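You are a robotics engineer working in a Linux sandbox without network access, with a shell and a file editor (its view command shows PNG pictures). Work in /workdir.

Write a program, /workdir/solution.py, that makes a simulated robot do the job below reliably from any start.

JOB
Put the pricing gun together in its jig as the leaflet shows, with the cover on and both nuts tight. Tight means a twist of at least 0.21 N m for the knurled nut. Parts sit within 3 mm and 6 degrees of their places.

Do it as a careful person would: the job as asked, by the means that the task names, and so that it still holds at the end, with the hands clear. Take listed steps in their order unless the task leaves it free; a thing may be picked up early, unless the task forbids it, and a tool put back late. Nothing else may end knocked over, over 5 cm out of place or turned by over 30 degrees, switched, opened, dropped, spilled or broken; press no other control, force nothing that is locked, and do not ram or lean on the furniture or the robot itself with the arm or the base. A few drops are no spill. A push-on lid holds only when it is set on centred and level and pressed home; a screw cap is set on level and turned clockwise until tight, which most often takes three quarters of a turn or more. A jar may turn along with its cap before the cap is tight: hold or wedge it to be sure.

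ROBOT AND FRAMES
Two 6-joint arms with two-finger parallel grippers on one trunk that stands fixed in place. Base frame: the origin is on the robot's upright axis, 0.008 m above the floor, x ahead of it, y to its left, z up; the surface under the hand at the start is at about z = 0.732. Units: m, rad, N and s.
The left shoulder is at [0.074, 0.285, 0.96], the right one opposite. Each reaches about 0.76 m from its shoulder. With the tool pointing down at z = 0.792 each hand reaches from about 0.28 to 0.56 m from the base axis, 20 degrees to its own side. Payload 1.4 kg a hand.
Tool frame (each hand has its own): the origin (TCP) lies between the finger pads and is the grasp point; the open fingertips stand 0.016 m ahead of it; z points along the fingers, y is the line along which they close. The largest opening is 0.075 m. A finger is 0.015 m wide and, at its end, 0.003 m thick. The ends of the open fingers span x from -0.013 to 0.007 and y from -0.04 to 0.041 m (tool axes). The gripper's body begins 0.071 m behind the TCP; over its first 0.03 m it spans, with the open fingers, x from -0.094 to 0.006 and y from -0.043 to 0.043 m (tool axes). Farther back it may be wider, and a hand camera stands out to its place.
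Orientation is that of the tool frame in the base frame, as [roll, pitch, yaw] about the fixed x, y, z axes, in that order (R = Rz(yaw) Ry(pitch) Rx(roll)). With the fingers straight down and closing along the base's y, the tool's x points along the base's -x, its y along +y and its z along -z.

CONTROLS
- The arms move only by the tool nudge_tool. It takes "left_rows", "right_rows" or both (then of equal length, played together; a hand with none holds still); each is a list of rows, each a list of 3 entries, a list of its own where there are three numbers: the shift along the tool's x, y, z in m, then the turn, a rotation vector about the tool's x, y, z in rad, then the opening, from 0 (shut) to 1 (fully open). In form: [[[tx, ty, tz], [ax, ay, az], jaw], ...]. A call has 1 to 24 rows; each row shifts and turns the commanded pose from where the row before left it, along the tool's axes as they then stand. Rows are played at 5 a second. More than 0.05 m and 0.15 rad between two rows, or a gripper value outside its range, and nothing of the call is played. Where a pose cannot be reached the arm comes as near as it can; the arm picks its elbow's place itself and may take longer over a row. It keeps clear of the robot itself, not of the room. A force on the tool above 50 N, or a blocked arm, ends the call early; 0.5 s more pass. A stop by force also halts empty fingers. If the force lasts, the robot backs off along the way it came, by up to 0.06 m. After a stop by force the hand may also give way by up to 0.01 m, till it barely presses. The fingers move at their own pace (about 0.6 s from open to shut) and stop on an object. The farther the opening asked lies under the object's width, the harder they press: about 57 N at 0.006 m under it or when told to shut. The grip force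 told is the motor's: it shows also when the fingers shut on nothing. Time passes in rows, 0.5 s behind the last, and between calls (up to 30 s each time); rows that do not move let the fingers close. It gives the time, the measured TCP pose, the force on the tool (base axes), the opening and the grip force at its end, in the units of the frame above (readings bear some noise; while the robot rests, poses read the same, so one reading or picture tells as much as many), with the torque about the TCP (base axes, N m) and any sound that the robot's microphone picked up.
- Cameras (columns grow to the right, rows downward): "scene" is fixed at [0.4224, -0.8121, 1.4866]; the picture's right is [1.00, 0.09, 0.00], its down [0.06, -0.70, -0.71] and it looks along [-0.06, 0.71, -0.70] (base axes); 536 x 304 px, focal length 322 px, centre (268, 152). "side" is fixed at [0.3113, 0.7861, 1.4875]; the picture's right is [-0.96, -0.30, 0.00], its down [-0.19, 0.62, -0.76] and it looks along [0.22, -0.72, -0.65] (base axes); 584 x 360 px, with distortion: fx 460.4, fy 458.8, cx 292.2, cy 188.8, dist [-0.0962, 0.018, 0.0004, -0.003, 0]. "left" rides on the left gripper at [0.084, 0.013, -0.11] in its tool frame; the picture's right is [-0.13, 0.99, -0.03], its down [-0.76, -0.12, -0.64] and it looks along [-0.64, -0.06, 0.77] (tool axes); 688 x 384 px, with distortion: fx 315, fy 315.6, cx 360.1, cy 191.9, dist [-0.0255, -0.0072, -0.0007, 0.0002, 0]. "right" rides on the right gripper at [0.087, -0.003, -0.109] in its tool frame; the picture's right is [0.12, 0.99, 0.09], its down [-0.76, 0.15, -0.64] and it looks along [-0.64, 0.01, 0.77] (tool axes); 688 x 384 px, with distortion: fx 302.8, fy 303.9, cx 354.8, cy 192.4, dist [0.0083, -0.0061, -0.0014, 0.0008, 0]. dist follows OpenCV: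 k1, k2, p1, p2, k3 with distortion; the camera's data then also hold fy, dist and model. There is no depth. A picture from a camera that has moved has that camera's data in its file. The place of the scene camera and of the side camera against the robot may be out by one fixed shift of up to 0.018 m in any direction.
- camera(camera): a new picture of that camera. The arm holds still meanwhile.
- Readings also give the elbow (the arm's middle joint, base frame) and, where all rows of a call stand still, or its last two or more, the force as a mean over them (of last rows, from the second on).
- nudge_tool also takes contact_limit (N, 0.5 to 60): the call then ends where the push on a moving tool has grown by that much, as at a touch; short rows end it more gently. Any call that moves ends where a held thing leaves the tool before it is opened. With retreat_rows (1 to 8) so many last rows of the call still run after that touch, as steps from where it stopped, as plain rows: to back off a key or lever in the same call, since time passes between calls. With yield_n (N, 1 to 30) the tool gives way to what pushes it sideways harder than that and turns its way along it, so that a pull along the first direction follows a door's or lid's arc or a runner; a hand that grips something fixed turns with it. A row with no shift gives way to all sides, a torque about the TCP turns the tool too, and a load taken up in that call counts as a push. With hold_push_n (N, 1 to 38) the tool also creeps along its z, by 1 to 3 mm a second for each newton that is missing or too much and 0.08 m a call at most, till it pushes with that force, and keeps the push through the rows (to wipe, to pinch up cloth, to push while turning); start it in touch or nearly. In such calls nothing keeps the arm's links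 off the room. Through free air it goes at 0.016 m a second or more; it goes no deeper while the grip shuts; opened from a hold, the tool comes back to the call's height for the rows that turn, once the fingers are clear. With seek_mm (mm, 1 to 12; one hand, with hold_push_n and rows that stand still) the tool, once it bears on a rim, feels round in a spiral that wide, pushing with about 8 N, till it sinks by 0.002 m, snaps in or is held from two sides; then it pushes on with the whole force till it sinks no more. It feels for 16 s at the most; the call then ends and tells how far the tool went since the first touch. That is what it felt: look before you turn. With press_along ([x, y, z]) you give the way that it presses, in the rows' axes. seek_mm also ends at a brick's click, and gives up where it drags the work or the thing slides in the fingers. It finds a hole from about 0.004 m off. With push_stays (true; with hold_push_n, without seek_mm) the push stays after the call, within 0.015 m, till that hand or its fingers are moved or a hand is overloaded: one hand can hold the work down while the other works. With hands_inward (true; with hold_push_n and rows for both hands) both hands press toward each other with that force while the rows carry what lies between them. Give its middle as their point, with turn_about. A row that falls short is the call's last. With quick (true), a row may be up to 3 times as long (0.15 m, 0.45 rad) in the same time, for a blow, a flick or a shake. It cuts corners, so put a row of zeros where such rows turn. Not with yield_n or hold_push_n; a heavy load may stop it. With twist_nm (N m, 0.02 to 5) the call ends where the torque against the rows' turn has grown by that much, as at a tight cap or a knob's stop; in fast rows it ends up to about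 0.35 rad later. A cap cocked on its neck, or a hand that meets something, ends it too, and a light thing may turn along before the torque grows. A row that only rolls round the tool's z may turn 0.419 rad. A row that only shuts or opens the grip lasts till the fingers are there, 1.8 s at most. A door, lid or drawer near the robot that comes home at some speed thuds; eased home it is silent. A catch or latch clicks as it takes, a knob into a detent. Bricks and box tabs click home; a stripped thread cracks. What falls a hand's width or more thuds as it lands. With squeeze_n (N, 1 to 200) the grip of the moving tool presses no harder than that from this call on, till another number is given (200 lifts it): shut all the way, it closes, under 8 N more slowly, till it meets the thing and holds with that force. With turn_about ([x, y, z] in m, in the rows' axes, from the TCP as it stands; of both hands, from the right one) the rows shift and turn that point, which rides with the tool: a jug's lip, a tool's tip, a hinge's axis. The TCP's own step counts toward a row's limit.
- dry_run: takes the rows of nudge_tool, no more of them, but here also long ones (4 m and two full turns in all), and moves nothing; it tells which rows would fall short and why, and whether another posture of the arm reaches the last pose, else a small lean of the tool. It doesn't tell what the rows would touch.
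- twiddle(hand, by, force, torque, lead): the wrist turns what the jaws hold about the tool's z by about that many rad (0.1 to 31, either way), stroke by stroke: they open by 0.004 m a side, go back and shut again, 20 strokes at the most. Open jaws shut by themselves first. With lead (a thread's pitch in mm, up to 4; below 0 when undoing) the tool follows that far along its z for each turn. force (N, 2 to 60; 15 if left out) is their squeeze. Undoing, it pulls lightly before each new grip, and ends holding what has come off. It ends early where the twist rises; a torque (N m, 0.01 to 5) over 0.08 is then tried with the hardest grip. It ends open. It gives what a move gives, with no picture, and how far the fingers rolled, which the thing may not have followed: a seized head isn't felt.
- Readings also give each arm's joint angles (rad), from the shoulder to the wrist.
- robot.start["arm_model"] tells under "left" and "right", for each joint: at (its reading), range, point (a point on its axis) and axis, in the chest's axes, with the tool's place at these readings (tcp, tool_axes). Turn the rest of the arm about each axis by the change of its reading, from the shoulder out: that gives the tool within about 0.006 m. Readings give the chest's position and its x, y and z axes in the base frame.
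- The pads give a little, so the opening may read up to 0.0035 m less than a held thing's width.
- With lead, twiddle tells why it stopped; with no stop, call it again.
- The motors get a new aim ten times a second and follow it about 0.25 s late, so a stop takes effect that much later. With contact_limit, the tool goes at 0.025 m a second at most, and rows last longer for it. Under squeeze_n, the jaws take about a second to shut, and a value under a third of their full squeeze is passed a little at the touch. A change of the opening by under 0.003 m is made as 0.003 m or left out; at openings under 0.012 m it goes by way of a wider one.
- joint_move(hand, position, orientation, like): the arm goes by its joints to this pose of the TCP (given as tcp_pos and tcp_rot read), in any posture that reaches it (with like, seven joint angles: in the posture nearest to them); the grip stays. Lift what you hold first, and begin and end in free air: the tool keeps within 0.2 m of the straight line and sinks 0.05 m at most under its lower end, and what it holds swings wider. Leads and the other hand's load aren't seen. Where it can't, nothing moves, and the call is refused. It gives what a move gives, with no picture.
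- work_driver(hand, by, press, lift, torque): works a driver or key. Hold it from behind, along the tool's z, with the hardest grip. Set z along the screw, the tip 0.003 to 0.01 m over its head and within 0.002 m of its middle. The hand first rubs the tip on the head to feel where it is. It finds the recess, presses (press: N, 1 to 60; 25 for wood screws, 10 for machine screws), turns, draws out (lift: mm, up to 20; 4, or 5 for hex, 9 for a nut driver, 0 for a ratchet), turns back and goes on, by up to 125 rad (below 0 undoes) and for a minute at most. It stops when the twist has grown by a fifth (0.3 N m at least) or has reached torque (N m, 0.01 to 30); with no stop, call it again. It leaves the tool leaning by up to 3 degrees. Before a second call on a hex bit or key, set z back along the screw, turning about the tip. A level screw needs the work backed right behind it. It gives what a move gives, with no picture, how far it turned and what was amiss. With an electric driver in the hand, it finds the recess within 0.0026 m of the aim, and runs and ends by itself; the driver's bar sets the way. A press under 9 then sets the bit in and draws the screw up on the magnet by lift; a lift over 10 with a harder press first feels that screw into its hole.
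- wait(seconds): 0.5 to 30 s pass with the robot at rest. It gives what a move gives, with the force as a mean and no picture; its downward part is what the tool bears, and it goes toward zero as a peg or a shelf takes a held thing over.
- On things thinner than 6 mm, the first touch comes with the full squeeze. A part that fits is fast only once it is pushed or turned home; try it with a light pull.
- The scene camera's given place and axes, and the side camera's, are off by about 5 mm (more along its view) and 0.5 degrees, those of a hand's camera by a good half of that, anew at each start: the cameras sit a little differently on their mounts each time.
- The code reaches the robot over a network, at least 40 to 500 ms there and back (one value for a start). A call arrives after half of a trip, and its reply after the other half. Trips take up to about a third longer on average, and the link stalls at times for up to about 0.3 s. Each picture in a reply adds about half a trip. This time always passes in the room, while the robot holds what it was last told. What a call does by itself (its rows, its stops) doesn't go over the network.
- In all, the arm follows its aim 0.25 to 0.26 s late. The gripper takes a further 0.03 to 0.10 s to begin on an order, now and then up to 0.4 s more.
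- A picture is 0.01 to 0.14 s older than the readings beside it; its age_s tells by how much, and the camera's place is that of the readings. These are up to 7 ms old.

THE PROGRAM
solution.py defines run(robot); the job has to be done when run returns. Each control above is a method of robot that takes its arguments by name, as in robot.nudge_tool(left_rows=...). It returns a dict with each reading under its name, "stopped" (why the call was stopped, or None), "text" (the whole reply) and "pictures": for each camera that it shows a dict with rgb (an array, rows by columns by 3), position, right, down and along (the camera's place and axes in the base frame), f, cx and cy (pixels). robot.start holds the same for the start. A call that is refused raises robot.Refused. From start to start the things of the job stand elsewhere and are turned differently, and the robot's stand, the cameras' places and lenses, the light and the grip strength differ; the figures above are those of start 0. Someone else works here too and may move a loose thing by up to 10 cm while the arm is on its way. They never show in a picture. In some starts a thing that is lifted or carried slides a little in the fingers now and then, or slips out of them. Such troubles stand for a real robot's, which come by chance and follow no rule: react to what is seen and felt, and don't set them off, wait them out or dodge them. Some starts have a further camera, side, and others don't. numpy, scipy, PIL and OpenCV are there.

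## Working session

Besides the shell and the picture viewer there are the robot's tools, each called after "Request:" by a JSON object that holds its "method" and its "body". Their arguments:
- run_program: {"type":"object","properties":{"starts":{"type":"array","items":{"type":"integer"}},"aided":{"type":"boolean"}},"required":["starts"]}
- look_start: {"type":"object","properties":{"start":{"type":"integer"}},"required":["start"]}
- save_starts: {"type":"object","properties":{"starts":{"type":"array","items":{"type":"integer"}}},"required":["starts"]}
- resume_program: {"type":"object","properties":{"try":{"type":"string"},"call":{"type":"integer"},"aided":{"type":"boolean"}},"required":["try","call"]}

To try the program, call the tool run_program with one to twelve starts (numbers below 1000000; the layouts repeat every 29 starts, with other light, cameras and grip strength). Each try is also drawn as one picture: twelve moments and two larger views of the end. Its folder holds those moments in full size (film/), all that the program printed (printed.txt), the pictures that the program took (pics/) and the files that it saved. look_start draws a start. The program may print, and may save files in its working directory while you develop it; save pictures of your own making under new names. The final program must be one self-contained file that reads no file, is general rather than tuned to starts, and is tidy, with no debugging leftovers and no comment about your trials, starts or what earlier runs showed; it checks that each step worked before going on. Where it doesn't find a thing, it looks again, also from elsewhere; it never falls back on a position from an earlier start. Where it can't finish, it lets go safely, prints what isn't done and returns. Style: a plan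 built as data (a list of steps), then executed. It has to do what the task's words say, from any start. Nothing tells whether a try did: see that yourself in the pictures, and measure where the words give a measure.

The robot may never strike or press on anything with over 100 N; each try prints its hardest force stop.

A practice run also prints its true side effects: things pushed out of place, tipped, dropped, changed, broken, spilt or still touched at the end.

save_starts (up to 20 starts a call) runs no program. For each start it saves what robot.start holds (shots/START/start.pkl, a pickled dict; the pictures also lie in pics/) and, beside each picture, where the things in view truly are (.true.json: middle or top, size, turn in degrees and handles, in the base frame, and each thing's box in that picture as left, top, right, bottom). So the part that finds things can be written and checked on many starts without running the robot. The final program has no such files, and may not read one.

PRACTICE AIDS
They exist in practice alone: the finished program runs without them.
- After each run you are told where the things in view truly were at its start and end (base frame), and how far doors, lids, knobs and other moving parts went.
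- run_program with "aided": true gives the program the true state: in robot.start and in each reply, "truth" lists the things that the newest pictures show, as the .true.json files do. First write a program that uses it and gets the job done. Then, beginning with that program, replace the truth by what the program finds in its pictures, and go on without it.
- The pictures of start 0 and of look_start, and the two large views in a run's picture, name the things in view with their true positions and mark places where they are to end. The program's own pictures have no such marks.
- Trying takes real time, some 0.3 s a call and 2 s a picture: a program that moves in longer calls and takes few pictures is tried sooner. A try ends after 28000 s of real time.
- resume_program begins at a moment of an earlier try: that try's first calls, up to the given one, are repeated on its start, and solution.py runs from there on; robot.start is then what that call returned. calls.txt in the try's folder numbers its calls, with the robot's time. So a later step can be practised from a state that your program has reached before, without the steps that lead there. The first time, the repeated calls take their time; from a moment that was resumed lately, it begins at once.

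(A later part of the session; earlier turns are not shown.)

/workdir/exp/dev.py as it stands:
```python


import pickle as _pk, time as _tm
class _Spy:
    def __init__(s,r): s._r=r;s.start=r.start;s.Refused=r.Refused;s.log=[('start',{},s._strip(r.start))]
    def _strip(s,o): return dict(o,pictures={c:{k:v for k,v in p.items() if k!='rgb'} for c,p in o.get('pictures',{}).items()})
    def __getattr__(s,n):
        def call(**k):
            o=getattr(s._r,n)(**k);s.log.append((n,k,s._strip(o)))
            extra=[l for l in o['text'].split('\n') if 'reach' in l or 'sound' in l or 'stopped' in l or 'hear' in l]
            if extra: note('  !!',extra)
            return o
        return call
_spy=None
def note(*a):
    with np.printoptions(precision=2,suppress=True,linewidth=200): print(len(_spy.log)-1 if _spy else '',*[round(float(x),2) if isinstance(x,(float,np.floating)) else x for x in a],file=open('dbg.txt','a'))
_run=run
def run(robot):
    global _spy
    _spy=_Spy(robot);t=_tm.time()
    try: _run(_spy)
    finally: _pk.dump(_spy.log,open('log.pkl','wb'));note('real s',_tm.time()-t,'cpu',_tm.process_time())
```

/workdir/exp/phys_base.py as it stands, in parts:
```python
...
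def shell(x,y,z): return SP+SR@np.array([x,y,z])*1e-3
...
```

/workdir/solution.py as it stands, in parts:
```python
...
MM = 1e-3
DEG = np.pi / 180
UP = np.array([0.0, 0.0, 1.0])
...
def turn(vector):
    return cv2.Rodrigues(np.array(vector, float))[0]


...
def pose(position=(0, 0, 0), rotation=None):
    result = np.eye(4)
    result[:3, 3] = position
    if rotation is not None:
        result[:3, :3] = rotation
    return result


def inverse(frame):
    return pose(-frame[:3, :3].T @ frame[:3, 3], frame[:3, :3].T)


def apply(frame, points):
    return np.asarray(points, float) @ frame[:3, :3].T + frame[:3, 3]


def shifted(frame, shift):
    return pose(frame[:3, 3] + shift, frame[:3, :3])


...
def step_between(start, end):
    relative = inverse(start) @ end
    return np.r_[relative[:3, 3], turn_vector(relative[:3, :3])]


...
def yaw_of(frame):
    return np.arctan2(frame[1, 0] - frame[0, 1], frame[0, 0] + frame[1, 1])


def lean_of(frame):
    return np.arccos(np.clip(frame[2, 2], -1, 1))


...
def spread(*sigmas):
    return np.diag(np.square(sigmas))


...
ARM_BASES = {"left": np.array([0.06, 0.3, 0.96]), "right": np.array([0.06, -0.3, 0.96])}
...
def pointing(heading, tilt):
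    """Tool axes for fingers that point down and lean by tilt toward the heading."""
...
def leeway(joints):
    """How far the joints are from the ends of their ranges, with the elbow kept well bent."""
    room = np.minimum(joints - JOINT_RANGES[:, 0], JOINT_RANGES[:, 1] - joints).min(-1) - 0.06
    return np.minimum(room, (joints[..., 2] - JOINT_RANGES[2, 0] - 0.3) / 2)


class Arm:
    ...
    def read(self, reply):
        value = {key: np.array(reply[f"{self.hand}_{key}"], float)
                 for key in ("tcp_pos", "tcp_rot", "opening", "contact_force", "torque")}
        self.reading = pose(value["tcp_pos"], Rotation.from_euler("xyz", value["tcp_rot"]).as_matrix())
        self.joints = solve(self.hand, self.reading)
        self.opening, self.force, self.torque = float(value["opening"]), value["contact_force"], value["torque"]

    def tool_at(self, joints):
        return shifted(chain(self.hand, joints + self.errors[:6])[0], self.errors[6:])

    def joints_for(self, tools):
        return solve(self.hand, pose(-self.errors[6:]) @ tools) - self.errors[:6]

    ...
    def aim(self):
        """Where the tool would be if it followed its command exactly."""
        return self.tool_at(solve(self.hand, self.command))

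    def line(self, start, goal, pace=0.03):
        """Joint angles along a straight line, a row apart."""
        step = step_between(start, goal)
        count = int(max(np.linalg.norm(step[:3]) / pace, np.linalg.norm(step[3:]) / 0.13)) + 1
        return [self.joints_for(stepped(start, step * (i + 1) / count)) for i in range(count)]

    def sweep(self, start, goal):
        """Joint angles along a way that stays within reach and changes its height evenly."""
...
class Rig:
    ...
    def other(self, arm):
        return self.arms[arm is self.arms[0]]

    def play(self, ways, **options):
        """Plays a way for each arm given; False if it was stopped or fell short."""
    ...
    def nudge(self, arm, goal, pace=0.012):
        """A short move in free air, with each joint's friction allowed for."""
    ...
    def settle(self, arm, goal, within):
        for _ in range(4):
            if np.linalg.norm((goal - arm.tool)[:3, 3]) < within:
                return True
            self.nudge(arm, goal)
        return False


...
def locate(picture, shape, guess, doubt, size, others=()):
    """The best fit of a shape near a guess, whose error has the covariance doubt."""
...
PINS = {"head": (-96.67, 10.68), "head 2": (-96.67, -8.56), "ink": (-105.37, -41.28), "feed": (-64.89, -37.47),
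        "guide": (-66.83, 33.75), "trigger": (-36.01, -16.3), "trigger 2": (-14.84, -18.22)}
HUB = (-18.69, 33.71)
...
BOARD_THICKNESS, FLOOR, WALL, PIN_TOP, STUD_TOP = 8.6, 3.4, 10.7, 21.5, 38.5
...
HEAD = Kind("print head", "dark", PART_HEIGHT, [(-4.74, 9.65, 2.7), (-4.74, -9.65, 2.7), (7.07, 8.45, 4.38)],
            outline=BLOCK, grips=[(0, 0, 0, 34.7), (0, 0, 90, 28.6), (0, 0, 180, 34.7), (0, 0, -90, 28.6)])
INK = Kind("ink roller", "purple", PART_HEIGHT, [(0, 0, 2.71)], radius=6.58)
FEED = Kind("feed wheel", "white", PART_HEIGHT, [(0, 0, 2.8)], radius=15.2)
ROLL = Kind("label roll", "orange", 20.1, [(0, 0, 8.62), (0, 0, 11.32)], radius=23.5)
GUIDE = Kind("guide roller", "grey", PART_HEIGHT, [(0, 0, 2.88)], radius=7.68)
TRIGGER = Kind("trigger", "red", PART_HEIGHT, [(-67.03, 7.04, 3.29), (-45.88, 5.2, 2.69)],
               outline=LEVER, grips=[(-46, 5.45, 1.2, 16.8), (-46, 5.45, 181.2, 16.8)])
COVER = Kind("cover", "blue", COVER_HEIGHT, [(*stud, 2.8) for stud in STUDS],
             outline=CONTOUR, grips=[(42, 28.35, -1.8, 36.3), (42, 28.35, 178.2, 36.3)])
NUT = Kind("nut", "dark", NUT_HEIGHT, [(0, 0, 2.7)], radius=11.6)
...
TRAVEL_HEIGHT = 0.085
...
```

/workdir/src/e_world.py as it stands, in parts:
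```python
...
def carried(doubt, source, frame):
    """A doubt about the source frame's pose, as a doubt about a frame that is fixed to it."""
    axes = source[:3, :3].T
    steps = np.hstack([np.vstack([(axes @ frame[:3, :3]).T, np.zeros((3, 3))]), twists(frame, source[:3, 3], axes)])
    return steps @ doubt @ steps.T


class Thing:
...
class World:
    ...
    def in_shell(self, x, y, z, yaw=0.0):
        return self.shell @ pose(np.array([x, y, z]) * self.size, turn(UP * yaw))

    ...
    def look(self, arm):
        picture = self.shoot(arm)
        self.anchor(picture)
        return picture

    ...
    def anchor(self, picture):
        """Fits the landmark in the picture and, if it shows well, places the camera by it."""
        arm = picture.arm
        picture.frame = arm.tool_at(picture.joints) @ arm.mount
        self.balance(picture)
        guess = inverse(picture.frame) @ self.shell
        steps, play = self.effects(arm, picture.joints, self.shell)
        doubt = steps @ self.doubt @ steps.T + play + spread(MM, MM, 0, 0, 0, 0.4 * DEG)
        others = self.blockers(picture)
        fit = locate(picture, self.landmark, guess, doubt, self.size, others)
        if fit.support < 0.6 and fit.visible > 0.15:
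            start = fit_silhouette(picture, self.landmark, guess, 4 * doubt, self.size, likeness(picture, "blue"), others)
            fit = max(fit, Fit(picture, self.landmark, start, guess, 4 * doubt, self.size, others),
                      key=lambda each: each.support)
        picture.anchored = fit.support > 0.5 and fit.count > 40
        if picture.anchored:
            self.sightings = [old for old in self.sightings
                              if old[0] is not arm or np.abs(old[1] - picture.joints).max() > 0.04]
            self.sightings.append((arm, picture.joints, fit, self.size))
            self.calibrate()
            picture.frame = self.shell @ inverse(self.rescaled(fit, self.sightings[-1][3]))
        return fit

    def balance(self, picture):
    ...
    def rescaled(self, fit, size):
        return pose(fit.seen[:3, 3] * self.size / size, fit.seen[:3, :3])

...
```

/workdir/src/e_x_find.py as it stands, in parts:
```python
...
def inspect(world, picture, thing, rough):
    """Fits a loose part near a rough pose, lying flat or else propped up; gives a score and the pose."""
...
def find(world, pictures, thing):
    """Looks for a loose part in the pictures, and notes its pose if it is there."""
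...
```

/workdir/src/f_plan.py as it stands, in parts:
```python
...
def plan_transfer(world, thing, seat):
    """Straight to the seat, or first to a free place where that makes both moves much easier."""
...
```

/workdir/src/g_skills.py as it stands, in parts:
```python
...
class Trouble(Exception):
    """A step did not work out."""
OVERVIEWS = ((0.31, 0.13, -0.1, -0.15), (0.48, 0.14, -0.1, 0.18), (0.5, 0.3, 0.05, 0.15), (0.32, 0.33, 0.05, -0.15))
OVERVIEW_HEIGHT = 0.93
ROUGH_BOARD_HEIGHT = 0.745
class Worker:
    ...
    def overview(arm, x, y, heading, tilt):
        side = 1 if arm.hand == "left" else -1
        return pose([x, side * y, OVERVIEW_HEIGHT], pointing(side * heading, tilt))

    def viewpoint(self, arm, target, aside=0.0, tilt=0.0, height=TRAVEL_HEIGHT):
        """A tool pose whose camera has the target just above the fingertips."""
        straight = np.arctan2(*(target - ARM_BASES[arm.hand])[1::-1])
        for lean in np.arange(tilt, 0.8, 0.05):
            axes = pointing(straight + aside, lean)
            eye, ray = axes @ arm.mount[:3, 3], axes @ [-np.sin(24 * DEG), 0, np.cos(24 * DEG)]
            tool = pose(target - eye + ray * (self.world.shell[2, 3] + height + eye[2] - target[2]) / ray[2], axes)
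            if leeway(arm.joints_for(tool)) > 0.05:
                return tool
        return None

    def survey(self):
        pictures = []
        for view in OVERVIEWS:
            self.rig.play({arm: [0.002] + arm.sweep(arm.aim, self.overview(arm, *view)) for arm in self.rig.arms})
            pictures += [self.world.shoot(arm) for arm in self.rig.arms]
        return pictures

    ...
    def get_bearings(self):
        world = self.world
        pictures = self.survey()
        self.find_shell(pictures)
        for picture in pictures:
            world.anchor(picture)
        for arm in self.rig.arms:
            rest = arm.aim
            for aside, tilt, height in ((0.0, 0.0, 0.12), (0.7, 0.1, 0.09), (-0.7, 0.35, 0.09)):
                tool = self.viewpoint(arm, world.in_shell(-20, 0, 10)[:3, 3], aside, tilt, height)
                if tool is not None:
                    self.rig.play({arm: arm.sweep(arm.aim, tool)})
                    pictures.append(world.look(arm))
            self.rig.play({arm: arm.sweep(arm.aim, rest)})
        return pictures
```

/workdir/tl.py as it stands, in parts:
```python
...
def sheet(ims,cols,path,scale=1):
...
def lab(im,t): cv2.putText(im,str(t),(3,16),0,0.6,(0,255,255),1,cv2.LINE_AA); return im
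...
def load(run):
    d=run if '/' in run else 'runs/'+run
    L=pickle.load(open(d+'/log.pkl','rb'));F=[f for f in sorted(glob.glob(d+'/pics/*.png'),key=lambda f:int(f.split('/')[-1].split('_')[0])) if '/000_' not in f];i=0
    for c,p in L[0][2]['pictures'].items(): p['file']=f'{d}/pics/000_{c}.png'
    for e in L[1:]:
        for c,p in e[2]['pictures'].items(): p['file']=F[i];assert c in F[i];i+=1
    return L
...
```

```bash
cd /workdir && export OMP_NUM_THREADS=1 OPENBLAS_NUM_THREADS=1 && python3 - <<'E'
s=open('src/g_skills.py').read()
a=s.index("    def viewpoint(");b=s.index("    def survey(")
s=s[:a]+'''    def viewpoint(self, arm, target, axes, height=TRAVEL_HEIGHT):
        """The tool pose with these axes whose camera has the target just above the fingertips."""
        eye, ray = axes @ arm.mount[:3, 3], axes @ [-np.sin(24 * DEG), 0, np.cos(24 * DEG)]
        return pose(target - eye + ray * (self.world.shell[2, 3] + height + eye[2] - target[2]) / ray[2], axes)

    def any_viewpoint(self, arm, target, aside=0.0, tilt=0.0, height=TRAVEL_HEIGHT):
        straight = np.arctan2(*(target - ARM_BASES[arm.hand])[1::-1])
        tools = (self.viewpoint(arm, target, pointing(straight + aside, lean), height) for lean in np.arange(tilt, 0.8, 0.05))
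        return next((tool for tool in tools if leeway(arm.joints_for(tool)) > 0.05), None)

    def raised(self, tool):
        return shifted(tool, UP * max(self.world.shell[2, 3] + TRAVEL_HEIGHT - tool[2, 3], 0))

    def way_to(self, arm, tool):
        """Straight up to the travel height, then across to the tool pose or to above it."""
        lifted = self.raised(arm.aim)
        return arm.line(arm.aim, lifted, 0.02) + arm.sweep(lifted, self.raised(tool))

    def park(self, arm):
        rest = self.overview(arm, *PARKED)
        if np.linalg.norm((arm.aim - rest)[:3, 3]) > 0.02:
            self.rig.play({arm: self.way_to(arm, rest)})

    def travel(self, arm, tool, opening=None):
        self.park(self.rig.other(arm))
        way = self.way_to(arm, tool)
        self.rig.play({arm: way if opening is None else way + [opening]})

'''+s[b:]
s=s.replace("tool = self.viewpoint(arm, world.in_shell","tool = self.any_viewpoint(arm, world.in_shell")
s=s.replace("OVERVIEW_HEIGHT = 0.93","PARKED = (0.27, 0.34, 0.1, 0.0)\nOVERVIEW_HEIGHT = 0.93")
s+='''
    def find_all(self, pictures):
        for thing in self.world.things:
            if not thing.fitted:
                find(self.world, pictures, thing)
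                note("found", thing.kind.name, thing.score, None if thing.frame is None else (thing.frame[:3, 3] * 1e3, round(yaw_of(thing.frame) / DEG), round(lean_of(thing.frame) / DEG)))  # DEV

    def sight(self, picture, thing):
        """Looks for a loose part where it was, then all over the picture."""
        score, frame = inspect(self.world, picture, thing, thing.frame)
        note(" sight", thing.kind.name, score, step_between(thing.frame, frame) / np.repeat([MM, DEG], 3), picture.anchored)  # DEV
        if score < 0.7:
            return find(self.world, [picture], thing)
        thing.frame = frame
        return True

    def pick(self, thing, transfer):
        """False if the part is not as the transfer expects it."""
        arm, world, planned = transfer.arm, self.world, thing.frame
        grip = inverse(planned) @ transfer.take
        target = apply(transfer.take, UP * PAD_POINT)
        self.travel(arm, self.viewpoint(arm, target, transfer.take[:3, :3]), float(transfer.width + PICK_GAP))
        for lift in ((thing.kind.height - thing.kind.spare + 10) * world.size, 0.0):
            picture = world.look(arm)
            if not self.sight(picture, thing):
                return False
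            change = step_between(transfer.take, thing.frame @ grip)
            if np.linalg.norm(change[:3]) > 0.012 or np.linalg.norm(change[3:]) > 0.15:
                return False
            goal = shifted(picture.to_arm @ thing.frame @ grip, UP * lift)
            self.rig.nudge(arm, goal)
        self.rig.settle(arm, goal, 0.0015)
        note(" at grip", (arm.tool - goal)[:3, 3] * 1e3, arm.force)  # DEV
        self.rig.play({arm: [0.0]})
        note(" shut", arm.opening * 1e3, transfer.width * 1e3)  # DEV
        arm.held, arm.width = thing, transfer.width
        arm.hold = inverse(arm.tool) @ picture.to_arm @ thing.frame
        arm.hold[1, 3] = inverse(grip)[1, 3]
        self.check_hold(world.look(arm))
        arm.hold = inverse(picture.to_tool) @ thing.frame if False else arm.seen_hold
        return True

    def check_hold(self, picture, height=None):
        """Fits the held part in its own hand's picture; height is that of its foot, where that is known."""
        arm, world = picture.arm, self.world
        guess = inverse(arm.mount) @ arm.hold
        sigmas = np.r_[2 * MM, 0.7 * MM, 1.0 * MM, 0.4 * DEG, 1.0 * DEG, 1.0 * DEG]
        if height is not None:
            foot = (picture.frame @ guess)[2, 3]
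            guess = pose(guess[:3, 3] * (picture.frame[2, 3] - height) / (picture.frame[2, 3] - foot), guess[:3, :3])
            sigmas[2] = 0.3 * MM
        tool = picture.frame @ inverse(arm.mount)
        upright = pose(apply(tool, UP * PAD_POINT), pointing(np.arctan2(-tool[0, 1], tool[1, 1]), 0.0))
        doubt = carried(spread(*sigmas), upright, picture.frame @ guess)
        fit = locate(picture, arm.held.kind.shape, guess, doubt, world.size)
        arm.seen_hold = arm.mount @ fit.seen
        note("  hold", fit.support, fit.visible, step_between(np.eye(4), arm.seen_hold @ inverse(arm.hold)) / np.repeat([MM, DEG], 3))  # DEV
        return picture.frame @ fit.seen

    def aligned(self, picture, part, seat, height):
        """The tool pose that has the held part over its seat, with its foot at the height."""
        arm = picture.arm
        axes = turn(UP * yaw_of(part)) if arm.held.kind.round else seat[:3, :3]
        return picture.to_arm @ pose([*seat[:2, 3], height], axes) @ inverse(arm.seen_hold)

    def insert(self, transfer, seat_at, entry):
        arm, world, rig = transfer.arm, self.world, self.rig
        thing = arm.held
        self.travel(arm, transfer.put)
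        for attempt in range(8):
            for count in range(4):
                picture = world.look(arm)
                part, seat = self.check_hold(picture), world.in_shell(*seat_at)
                top = world.in_shell(0, 0, entry)[2, 3]
                goal = self.aligned(picture, part, seat, top + 0.005)
                miss = (goal - arm.tool)[:3, 3]
                note(" hover", miss * 1e3, step_between(arm.tool, goal)[3:] / DEG, picture.anchored, (picture.to_arm @ seat - seat)[:3, 3] * 1e3)  # DEV
                if np.linalg.norm(miss[:2]) < 0.001 and abs(miss[2]) < 0.003:
                    break
                if count < 3:
                    rig.nudge(arm, goal)
            rig.nudge(arm, self.aligned(picture, part, seat, top - 0.007), 0.004)
            picture = world.look(arm)
            part = self.check_hold(picture)
            depth = world.in_shell(0, 0, entry)[2, 3] - part[2, 3]
            note(" TRY", thing.kind.name, attempt, "depth", depth * 1e3, "off", (part - world.in_shell(*seat_at))[:2, 3] * 1e3, "lag", (arm.tool - arm.aim)[:3, 3] * 1e3, arm.force)  # DEV
            if depth > 0.0035:
                break
            part = self.check_hold(picture, top)
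            note(" contact off", (part - world.in_shell(*seat_at))[:2, 3] * 1e3)  # DEV
            arm.hold = arm.seen_hold
            rig.play({arm: arm.line(arm.aim, shifted(arm.aim, UP * (arm.tool[2, 3] - arm.aim[2, 3] + 0.007)))})
        seat = world.in_shell(*seat_at)
        rig.play({arm: arm.line(arm.aim, shifted(arm.aim, UP * (arm.tool[2, 3] - arm.aim[2, 3] + seat[2, 3] - part[2, 3] - 0.004)), 0.005)})
        picture = world.look(arm)
        part = self.check_hold(picture)
        note(" home", step_between(seat, part) / np.repeat([MM, DEG], 3), "lag", (arm.tool - arm.aim)[:3, 3] * 1e3, arm.force)  # DEV
        self.release(arm, RELEASE_GAP)
        thing.frame, thing.fitted = seat, True

    def release(self, arm, gap):
        arm.held = None
        self.rig.play({arm: [float(arm.width + gap), None] + arm.line(arm.aim, self.raised(arm.aim), 0.015)})

    def set_down(self, transfer):
        arm, thing = transfer.arm, transfer.arm.held
        self.travel(arm, transfer.put)
        picture = self.world.look(arm)
        goal = self.aligned(picture, self.check_hold(picture), transfer.stopover, transfer.stopover[2, 3] - 0.002)
        self.rig.nudge(arm, goal)
        self.release(arm, PICK_GAP)
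        thing.frame = transfer.stopover

    def fetch(self, thing, seat_at):
        for _ in range(8):
            if thing.frame is None:
                self.find_all([picture for picture in self.survey() if self.world.anchor(picture)])
                continue
            transfer = plan_transfer(self.world, thing, self.world.in_shell(*seat_at))
            note("plan", thing.kind.name, transfer.arm.hand, np.arcsin(-transfer.take[2, 0]) / DEG, transfer.cost, transfer.stopover is not None)  # DEV
            if self.pick(thing, transfer):
                if transfer.stopover is None:
                    return transfer
                self.set_down(transfer)
        raise Trouble(f"could not take hold of the {thing.kind.name}")
'''
s=s.replace("        arm.hold = inverse(picture.to_tool) @ thing.frame if False else arm.seen_hold\n","        arm.hold = arm.seen_hold\n")
open('src/g_skills.py','w').write(s)
s=open('src/e_world.py').read()
s=s.replace("""            picture.frame = self.shell @ inverse(self.rescaled(fit, self.sightings[-1][3]))
""","""            picture.frame = self.shell @ inverse(self.rescaled(fit, self.sightings[-1][3]))
        picture.to_arm = arm.tool_at(picture.joints) @ arm.mount @ inverse(picture.frame)
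""")
open('src/e_world.py','w').write(s)
E
cat > exp/s2.py <<'E'
SEATS=[(HEAD,(-91.93,1.06,FLOOR,0),PIN_TOP),(INK,(*PINS['ink'],FLOOR),PIN_TOP),(FEED,(*PINS['feed'],FLOOR),PIN_TOP),(ROLL,(*HUB,FLOOR),PIN_TOP),(GUIDE,(*PINS['guide'],FLOOR),PIN_TOP),(TRIGGER,(31.03,-23.38,FLOOR,-0.2*DEG),PIN_TOP)]
def run(robot):
    w=Worker(robot);P=w.get_bearings();W=w.world
    W.things=[Thing(k) for k in (COVER,TRIGGER,ROLL,HEAD,FEED,INK,GUIDE,NUT,NUT)]
    w.find_all(P[:8])
    for k,seat,entry in SEATS:
        th=[t for t in W.things if t.kind is k][0]
        w.insert(w.fetch(th,seat),seat,entry)
    for a in w.rig.arms: w.park(a)
E
cat src/*.py exp/s2.py exp/dev.py > solution.py
```

```text
(no output)
```

Request:
{"method": "run_program", "body": {"starts": [1,10,5], "aided": true}}

```text
start 1: the program crashed; ended at 304 s after 190 calls; force stops 0; side effects: the hand isn't clear of pg feed; picture: runs/012_start1/film.png
truly, at the start (base frame, m): price label roll middle [0.459, -0.247, 0.761], turned -12.0 degrees; guide roller middle [0.45, -0.145, 0.761], turned -17.0 degrees; feed wheel middle [0.306, -0.24, 0.761], turned 8.0 degrees; ink roller middle [0.498, -0.317, 0.761], turned -20.0 degrees; print head middle [0.557, 0.242, 0.761], turned 150.0 degrees; trigger lever middle [0.469, 0.289, 0.761], turned 44.0 degrees; pricing gun cover middle [0.325, 0.164, 0.76], turned 67.0 degrees; knurled nut middle [0.377, -0.194, 0.757], turned 78.0 degrees; knurled nut middle [0.384, -0.333, 0.749], turned 145.0 degrees; pricing gun parts board middle [0.387, 0.023, 0.75], turned -95.0 degrees; pricing gun shell middle [0.449, 0.016, 0.77], turned -95.0 degrees; yellow t-shirt middle [0.666, -0.347, 0.779], its own corners (two of the hem,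 then the upper outer ends) [[0.583, -0.329, 0.743], [0.676, -0.32, 0.743], [0.673, -0.449, 0.743], [0.615, -0.267, 0.743]], the middle of its top edge [0.747, -0.424, 0.749], 17% lying open; spray bottle middle [0.703, -0.039, 0.877], turned -21.0 degrees
truly, at the end (base frame, m): price label roll middle [0.459, -0.247, 0.761], turned -12.0 degrees; guide roller middle [0.45, -0.145, 0.761], turned -17.0 degrees; feed wheel middle [0.306, -0.24, 0.761], turned 8.0 degrees; ink roller middle [0.417, 0.126, 0.765], turned 32.0 degrees; print head middle [0.456, 0.098, 0.769], turned 168.0 degrees; trigger lever middle [0.469, 0.289, 0.761], turned 44.0 degrees; pricing gun cover middle [0.337, 0.136, 0.76], turned 67.0 degrees; knurled nut middle [0.377, -0.194, 0.757], turned 78.0 degrees; knurled nut middle [0.384, -0.333, 0.749], turned 145.0 degrees; pricing gun parts board middle [0.387, 0.023, 0.75], turned -95.0 degrees; pen pot middle [0.471, 0.507, 0.791], turned -57.0 degrees; pricing gun shell middle [0.449, 0.016, 0.77], turned -95.0 degrees; yellow t-shirt middle [0.666, -0.347, 0.779], its own corners (two of the hem, then the upper outer ends) [[0.583, -0.329, 0.743], [0.676, -0.32, 0.743], [0.673, -0.449, 0.743], [0.615, -0.267, 0.743]], the middle of its top edge [0.747, -0.424, 0.749], 17% lying open
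Traceback (most recent call last):
  File "solution.py", line 1353, in run
    try: _run(_spy)
         ~~~~^^^^^^
  File "solution.py", line 1331, in run
    w.insert(w.fetch(th,seat),seat,entry)
             ~~~~~~~^^^^^^^^^
  File "solution.py", line 1323, in fetch
    raise Trouble(f"could not take hold of the {thing.kind.name}")
<run_path>.Trouble: could not take hold of the feed wheel

start 10: the program crashed; ended at 318 s after 172 calls; force stops 0; side effects: the hand isn't clear of pg guide; picture: runs/012_start10/film.png
truly, at the start (base frame, m): price label roll middle [0.535, -0.299, 0.76], turned -60.0 degrees; guide roller middle [0.457, -0.241, 0.76], turned -95.0 degrees; feed wheel middle [0.323, -0.236, 0.76], turned -62.0 degrees; ink roller middle [0.47, -0.352, 0.76], turned -128.0 degrees; print head middle [0.428, 0.175, 0.76], turned 15.0 degrees; trigger lever middle [0.524, 0.225, 0.76], turned 170.0 degrees; pricing gun cover middle [0.321, 0.1, 0.758], turned -104.0 degrees; knurled nut middle [0.334, -0.403, 0.748], turned 171.0 degrees; knurled nut middle [0.554, -0.209, 0.756], turned -59.0 degrees; pricing gun parts board middle [0.405, -0.047, 0.75], turned -88.0 degrees; pricing gun shell middle [0.465, -0.046, 0.768], turned -88.0 degrees; pen pot middle [0.392, 0.403, 0.79], turned 179.0 degrees
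truly, at the end (base frame, m): price label roll middle [0.497, -0.026, 0.764], turned -60.0 degrees; guide roller middle [0.457, -0.241, 0.76], turned -95.0 degrees; feed wheel middle [0.426, 0.017, 0.764], turned -32.0 degrees; ink roller middle [0.42, 0.055, 0.764], turned -76.0 degrees; print head middle [0.462, 0.044, 0.764], turned -88.0 degrees; trigger lever middle [0.524, 0.225, 0.76], turned 170.0 degrees; pricing gun cover middle [0.321, 0.1, 0.758], turned -104.0 degrees; knurled nut middle [0.334, -0.403, 0.748], turned 171.0 degrees; knurled nut middle [0.554, -0.209, 0.756], turned -59.0 degrees; pricing gun parts board middle [0.405, -0.047, 0.75], turned -88.0 degrees; pen pot middle [0.392, 0.403, 0.79], turned 179.0 degrees; pricing gun shell middle [0.465, -0.045, 0.768], turned -88.0 degrees; spray bottle middle [0.702, -0.121, 0.876], turned -71.0 degrees; yellow t-shirt middle [0.731, -0.376, 0.778], its own corners (two of the hem, then the upper outer ends) [[0.646, -0.37, 0.743], [0.736, -0.349, 0.743], [0.751, -0.477, 0.742], [0.67, -0.304, 0.742]], the middle of its top edge [0.821, -0.442, 0.748], 17% lying open
Traceback (most recent call last):
  File "solution.py", line 1353, in run
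    try: _run(_spy)
         ~~~~^^^^^^
  File "solution.py", line 1331, in run
    w.insert(w.fetch(th,seat),seat,entry)
             ~~~~~~~^^^^^^^^^
  File "solution.py", line 1323, in fetch
    raise Trouble(f"could not take hold of the {thing.kind.name}")
<run_path>.Trouble: could not take hold of the guide roller

start 5: the program crashed; ended at 237 s after 157 calls; force stops 0; side effects: the hand isn't clear of pg guide; picture: runs/012_start5/film.png
truly, at the start (base frame, m): price label roll middle [0.35, -0.196, 0.756], turned 175.0 degrees; guide roller middle [0.323, -0.055, 0.756], turned -154.0 degrees; feed wheel middle [0.312, 0.0, 0.756], turned 83.0 degrees; ink roller middle [0.466, -0.142, 0.756], turned -150.0 degrees; print head middle [0.535, 0.251, 0.756], turned -48.0 degrees; trigger lever middle [0.394, 0.338, 0.756], turned 118.0 degrees; pricing gun cover middle [0.271, 0.348, 0.754], turned -89.0 degrees; knurled nut middle [0.558, -0.243, 0.743], turned -175.0 degrees; knurled nut middle [0.522, -0.05, 0.752], turned -61.0 degrees; pricing gun parts board middle [0.399, 0.112, 0.745], turned -84.0 degrees; pricing gun shell middle [0.461, 0.117, 0.764], turned -84.0 degrees; pricing gun leaflet middle [0.685, 0.443, 0.861], turned -87.0 degrees
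truly, at the end (base frame, m): price label roll middle [0.495, 0.138, 0.759], turned -149.0 degrees; guide roller middle [0.323, -0.055, 0.756], turned -154.0 degrees; feed wheel middle [0.418, 0.178, 0.759], turned 139.0 degrees; print head middle [0.455, 0.209, 0.759], turned -85.0 degrees; trigger lever middle [0.394, 0.338, 0.756], turned 118.0 degrees; pricing gun cover middle [0.271, 0.348, 0.754], turned -89.0 degrees; knurled nut middle [0.558, -0.243, 0.743], turned -175.0 degrees; knurled nut middle [0.522, -0.05, 0.752], turned -61.0 degrees; pricing gun parts board middle [0.399, 0.112, 0.745], turned -84.0 degrees; pricing gun shell middle [0.462, 0.116, 0.764], turned -85.0 degrees; pen pot middle [0.715, 0.107, 0.785], turned 98.0 degrees; yellow t-shirt middle [0.744, -0.198, 0.773], its own corners (two of the hem, then the upper outer ends) [[0.659, -0.196, 0.738], [0.748, -0.17, 0.738], [0.77, -0.297, 0.737], [0.679, -0.129, 0.737]], the middle of its top edge [0.838, -0.258, 0.743], 17% lying open
Traceback (most recent call last):
  File "solution.py", line 1353, in run
    try: _run(_spy)
         ~~~~^^^^^^
  File "solution.py", line 1331, in run
    w.insert(w.fetch(th,seat),seat,entry)
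             ~~~~~~~^^^^^^^^^
  File "solution.py", line 1323, in fetch
    raise Trouble(f"could not take hold of the {thing.kind.name}")
<run_path>.Trouble: could not take hold of the guide roller
```

```bash
cd /workdir; grep -v "  hold" runs/012_start10/dbg.txt | sed 's/array//; s/  */ /g' | head -110
```

```text
26 found cover 0.98 (([336.82, 98.95, 751.88]), -107, 0)
26 found trigger 0.94 (([545.55, 211.55, 746.45]), 168, 0)
26 found label roll 0.93 (([ 537.52, -313.47, 749.72]), 0, 0)
26 found print head 0.91 (([451.77, 167.78, 746.6 ]), 11, 0)
26 found feed wheel 0.84 (([ 327.31, -245.43, 746.31]), 0, 0)
26 found ink roller 0.91 (([ 471.12, -365.91, 746.03]), 0, 0)
26 found guide roller 0.87 (([ 460.93, -251.83, 746.01]), 0, 0)
26 found nut 0.92 (([ 560.86, -222.75, 746.64]), 0, 0)
26 found nut 0.88 (([ 333.24, -414.68, 737.63]), 0, 0)
26 plan print head left 10.18 2.35 False
29 sight print head 0.99 [-9.59 -0.88 -2.92 0.03 -0.03 2.19] True
31 sight print head 1.0 [ 0.22 0. -0.46 0.14 -0.04 0.11] True
35 at grip [0.69 0.2 0.82] [ 0.1 -0.5 -0.9]
36 shut 33.1 33.87
40 hover [ -0.33 -3.14 -31.25] [ 0.2 -0.11 0.44] True [ 0.18 -1.16 1.95]
42 hover [ 0.07 -1.25 1.13] [ 0.03 0.27 -0.26] True [-0.02 -1.19 1.32]
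44 hover [ 0.42 -0.66 -0.69] [-0.03 -0.04 -0.27] True [ 0.45 -1.11 1.63]
46 TRY print head 0 depth 8.84 off [-0.64 -0.29] lag [1.65 0.84 3.35] [0.3 0.1 0.8]
48 home [ 0.71 -0.76 -0.05 -0.26 0.06 0.03] lag [1.39 0.01 3.81] [ 1. -0.7 0.4]
49 plan ink roller right 14.99 2.3 False
52 sight ink roller 0.9 [-0.33 3.55 -2.23 -0.08 -0.16 -0. ] True
54 sight ink roller 0.88 [-0.74 -1.75 0.95 -0.45 -2.3 -0.51] False
55 at grip [-0.25 0.87 -0.3 ] [ 2.4 -0.2 -0.8]
56 shut 11.2 12.74
59 hover [ -0.73 1.01 -28.09] [-0.37 -0.03 0.1 ] True [1.13 1.75 3.17]
61 hover [-1.76 -0.24 -1.16] [-0.37 0.23 0.1 ] True [-0.9 1.67 1.48]
63 hover [ 0.56 -0.02 1.87] [ 0.1 0.03 -0.03] True [-0.24 0.81 1.06]
65 TRY ink roller 0 depth 6.44 off [0.91 1.08] lag [1.9 1.19 4.54] [2.3 1.4 0.5]
67 home [ -0.89 0.64 0.15 0.24 0.03 139.82] lag [2.13 1.12 4.81] [-0.3 -0.3 0.8]
68 plan feed wheel right 9.99 0.69 False
70 sight feed wheel 0.81 [ 0.3 2.6 -1.95 -0.05 0.1 0. ] True
72 sight feed wheel 0.75 [-1.06 -0.09 0.5 -0.14 -0.21 -0. ] True
77 at grip [1.68 0.74 0.41] [-0.8 -0.1 0.6]
78 shut 28.4 29.64
81 hover [ -0.57 3.87 -32.98] [ 0.06 -1.55 -0. ] True [-0.26 1.16 0.4 ]
83 hover [0.65 1.25 1.23] [-0.13 -0.32 0.03] True [-1.07 1.68 0.35]
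85 hover [-1.53 -0.62 -0.17] [-0.12 0.17 0.02] True [-0.88 1.98 1.35]
87 hover [1.6 0.42 0.97] [ 0.07 -0.32 -0.01] True [-1.34 1.64 0.45]
89 TRY feed wheel 0 depth 4.61 off [0.54 0.83] lag [0.63 1.04 4.43] [ 0.2 -0.5 1.6]
91 home [ -0.8 0.35 -0.42 1.77 -0.6 119.88] lag [0.55 1.07 3.97] [-5.8 -5.2 2. ]
92 plan label roll right 15.16 0.97 False
94 sight label roll 0.78 [-0.71 1.83 -3.41 -0.03 0.11 0. ] True
96 sight label roll 0.61 [ 0.01 0.25 -0.59 0.09 0.02 -0. ] True
98 at grip [0.81 0.01 0.67] [-9.1 0.1 1.3]
99 shut 46.1 46.28
102 hover [ 3.54 -0.57 -31.26] [-0.13 -0.37 0.04] True [ 1.34 -0.47 0.1 ]
104 hover [-0.38 0.52 2.13] [ 0.09 0.44 -0.02] True [ 0.67 -0.54 0.08]
106 TRY label roll 0 depth -1.24 off [1.69 0.39] lag [-2.23 0.9 8.26] [0.7 1.4 1.2]
106 contact off [2.05 0.42]
108 hover [-1.31 -0.08 -0.14] [ 0.26 0.15 -0.07] True [0.41 1.08 1. ]
110 hover [-0.12 0.2 -0.87] [-0.17 -0.02 0.04] True [-0.38 1.9 0.58]
112 TRY label roll 1 depth 8.65 off [-1.65 -0.2 ] lag [-0.57 0.12 1.83] [-10.2 -6.9 -0.2]
114 home [-0.18 -1.06 1.7 -0.39 0.02 89.73] lag [0.37 0.07 5.93] [-2.9 -2.3 1.2]
115 plan guide roller right 19.99 3.15 False
117 sight guide roller 0.9 [ 0.48 0.2 -2.37 0.1 -0.09 -0. ] True
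119 sight guide roller 0.55 [-0.89 -0.01 0.36 0.13 0.06 -0. ] True
131 found cover 0.89 (([333.83, 93.01, 743.96]), -105, 0)
131 found trigger 0.96 (([540.72, 212.91, 743.56]), 169, 0)
131 found guide roller 0.83 (([ 461.39, -251.37, 743.96]), 0, 0)
131 found nut 0.97 (([ 559.07, -222.58, 744.36]), 0, 0)
131 found nut 0.92 (([ 333.97, -410.79, 735.8 ]), 0, 0)
131 plan guide roller right 19.94 2.9 False
134 sight guide roller 0.91 [ 0.35 0.23 -0.48 -0.1 -0.15 0. ] True
136 sight guide roller 0.52 [-0.93 -0.12 0.46 0.27 -0.02 -0. ] True
148 found cover 0.88 (([334.03, 93.32, 743.74]), -105, 0)
148 found trigger 0.96 (([540.67, 213.14, 743.7 ]), 169, 0)
148 found guide roller 0.85 (([ 461.46, -251.4 , 744.07]), 0, 0)
148 found nut 0.96 (([ 559.13, -222.6 , 744.42]), 0, 0)
148 found nut 0.95 (([ 333.71, -411.17, 735.83]), 0, 0)
148 plan guide roller right 19.93 3.14 False
151 sight guide roller 0.91 [-0.04 0.03 -0.45 -0.06 -0.13 0. ] True
153 sight guide roller 0.54 [-0.62 0.13 0.46 0.16 -0.07 0. ] True
165 found cover 0.92 (([333.6 , 93.05, 744.39]), -105, 0)
165 found trigger 0.96 (([540.45, 213.17, 743.94]), 169, 0)
165 found guide roller 0.93 (([ 465.02, -247.75, 746.44]), -1, 16)
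165 found nut 0.98 (([ 559.2 , -222.59, 744.38]), 0, 0)
165 found nut 0.95 (([ 334.2 , -410.58, 736.06]), 0, 0)
165 plan guide roller right 17.5 0.01 True
168 sight guide roller 0.93 [ -3.96 -3.76 -0.92 -11.93 10.67 0.01] True
168 plan guide roller right 20.06 3.15 False
170 sight guide roller 0.91 [ 0.18 0.1 -0.14 0.01 0.06 -0. ] True
172 sight guide roller 0.5 [-0.78 -0.31 0.28 0.16 -0.08 0. ] True
172 real s 416.1 cpu 61.08
```

```bash
cd /workdir && grep -h "TRY\|contact\|home\|!!" runs/012_start1/dbg.txt runs/012_start5/dbg.txt | sed 's/array//; s/  */ /g' | head -70
```

```text
44 TRY print head 0 depth 0.37 off [ 0.11 -0.45] lag [0.11 1.28 9.05] [-2.5 0.8 3.1]
44 contact off [-0.3 -0.41]
48 TRY print head 1 depth 0.31 off [ 1.54 -1.28] lag [ 2.56 -0.36 7.95] [-2.4 1.4 1.7]
48 contact off [ 0.96 -1.19]
56 TRY print head 2 depth 0.09 off [ 2.45 -0.53] lag [ 1.73 -1.1 6.69] [0.8 0. 2.9]
56 contact off [ 2.4 -0.54]
64 TRY print head 3 depth 0.35 off [-0.1 -0.06] lag [ 2.04 -0.4 10.58] [-2. 1.4 3.8]
64 contact off [-0.45 -0.01]
70 TRY print head 4 depth 0.19 off [ 1.99 -0. ] lag [ 1.73 -1.05 7.2 ] [ 0.6 -0.3 3.6]
70 contact off [1.82 0.01]
80 TRY print head 5 depth 0.3 off [ 0.11 -0.46] lag [ 1.51 -0.94 8.99] [-3.4 1.6 2.9]
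80 contact off [-0.34 -0.4 ]
90 TRY print head 6 depth 0.31 off [ 0.38 -0.58] lag [ 1.17 -2.36 9.49] [-4.8 0.7 3.4]
90 contact off [ 0.13 -0.55]
100 TRY print head 7 depth 0.31 off [ 1.11 -0.32] lag [ 1.52 -2.28 8.94] [ 7. -2.8 2.5]
100 contact off [ 0.94 -0.34]
103 home [-0.37 0.37 17.23 0.22 -0.31 -0.11] lag [ 1.25 -1.3 19.48] [ 0.6 0.3 10. ]
122 TRY ink roller 0 depth 1.82 off [1.36 2.54] lag [-0.29 2.82 4.18] [0.3 1.1 2.6]
122 contact off [-0.58 0.48]
130 TRY ink roller 1 depth 8.37 off [1.17 1.08] lag [1.26 2.18 3.6 ] [-0.7 0.3 1.1]
132 home [ -0.47 0.35 1.78 0.28 0.18 149.29] lag [1.48 1.9 5.39] [1.3 0.6 0.6]
42 TRY print head 0 depth 9.39 off [-1.27 0.48] lag [ 1.09 -2.07 1.79] [-6.9 1.7 1.9]
44 home [-0.25 0.14 0.62 0.12 -0.03 0.01] lag [ 2.06 -1.06 4.8 ] [ 1.4 -1. 2.7]
62 TRY ink roller 0 depth 4.0 off [ 3.79 -1.05] lag [ 5.83 -0.54 5.76] [ 0.4 -0.5 1.2]
64 home [ 1.03 1.85 0.04 0.1 -0.52 120.09] lag [ 5.37 -0.83 3.6 ] [ 1.5 -0.3 0.4]
78 TRY feed wheel 0 depth 6.38 off [1. 0.55] lag [-0.21 -1.02 1.42] [-2.7 0.9 1.4]
80 home [ -0.36 1.17 -0.74 0.15 0.31 139.72] lag [ 0.36 -1.58 3.56] [-2.9 1.7 3.6]
98 TRY label roll 0 depth 8.02 off [-0.42 0.09] lag [-3.88 1.94 -0.8 ] [-1.9 1.1 -0.1]
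100 home [ -0.17 -0.1 0.89 0.08 -0.78 120.02] lag [-3.08 1.18 5.08] [-2.1 0.6 3.9]
```

```bash
cd /workdir && export OMP_NUM_THREADS=1 OPENBLAS_NUM_THREADS=1 && head -16 runs/012_start1/dbg.txt | sed 's/array//; s/  */ /g'; python3 -c "
from lib import *
ims=[]
for run,ks in (('012_start1',[29,31,38]),('012_start10',[96,117,119,63,65,106])):
    L=load(run)
    for k in ks:
        while L[k][0]!='camera': k+=1
        ims.append(lab(cv2.imread(list(L[k][2]['pictures'].values())[0]['file'])[:330,100:620],k))
sheet(ims,3,'v/a.png')"
```

```text
26 found cover 0.91 (([323.72, 160.7 , 748.74]), 67, 0)
26 found trigger 0.93 (([463.01, 281.66, 746.4 ]), 45, 1)
26 found label roll 0.74 (([ 454.59, -250.41, 748.34]), 0, 0)
26 found print head 0.77 (([556.91, 239.11, 747.04]), -30, 0)
26 found feed wheel 0.86 (([ 300.17, -240.84, 746.96]), 0, 0)
26 found ink roller 0.93 (([ 492.41, -323.32, 746.03]), 0, 0)
26 found guide roller 0.95 (([ 447.74, -146.23, 746.12]), 0, 0)
26 found nut 0.82 (([ 377.49, -339.2 , 737.48]), 0, 0)
26 found nut 0.46 None
26 plan print head left 10.06 1.48 False
29 sight print head 0.77 [ 0.65 -1.26 -1.48 0.08 -0.06 -0.08] False
31 sight print head 0.77 [-0.27 0.23 -0.34 0.03 0.1 -0.08] False
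36 at grip [-0.83 1.83 0.45] [ 5.2 -1.5 -1.2]
37 shut 28.2 29.0
38 hold 0.69 0.63 [-1.6 -0.05 0.26 0.01 -0.23 -0.04]
40 hold 0.7 0.64 [-0.19 0.05 0.2 0.01 0.34 -0.16]
```

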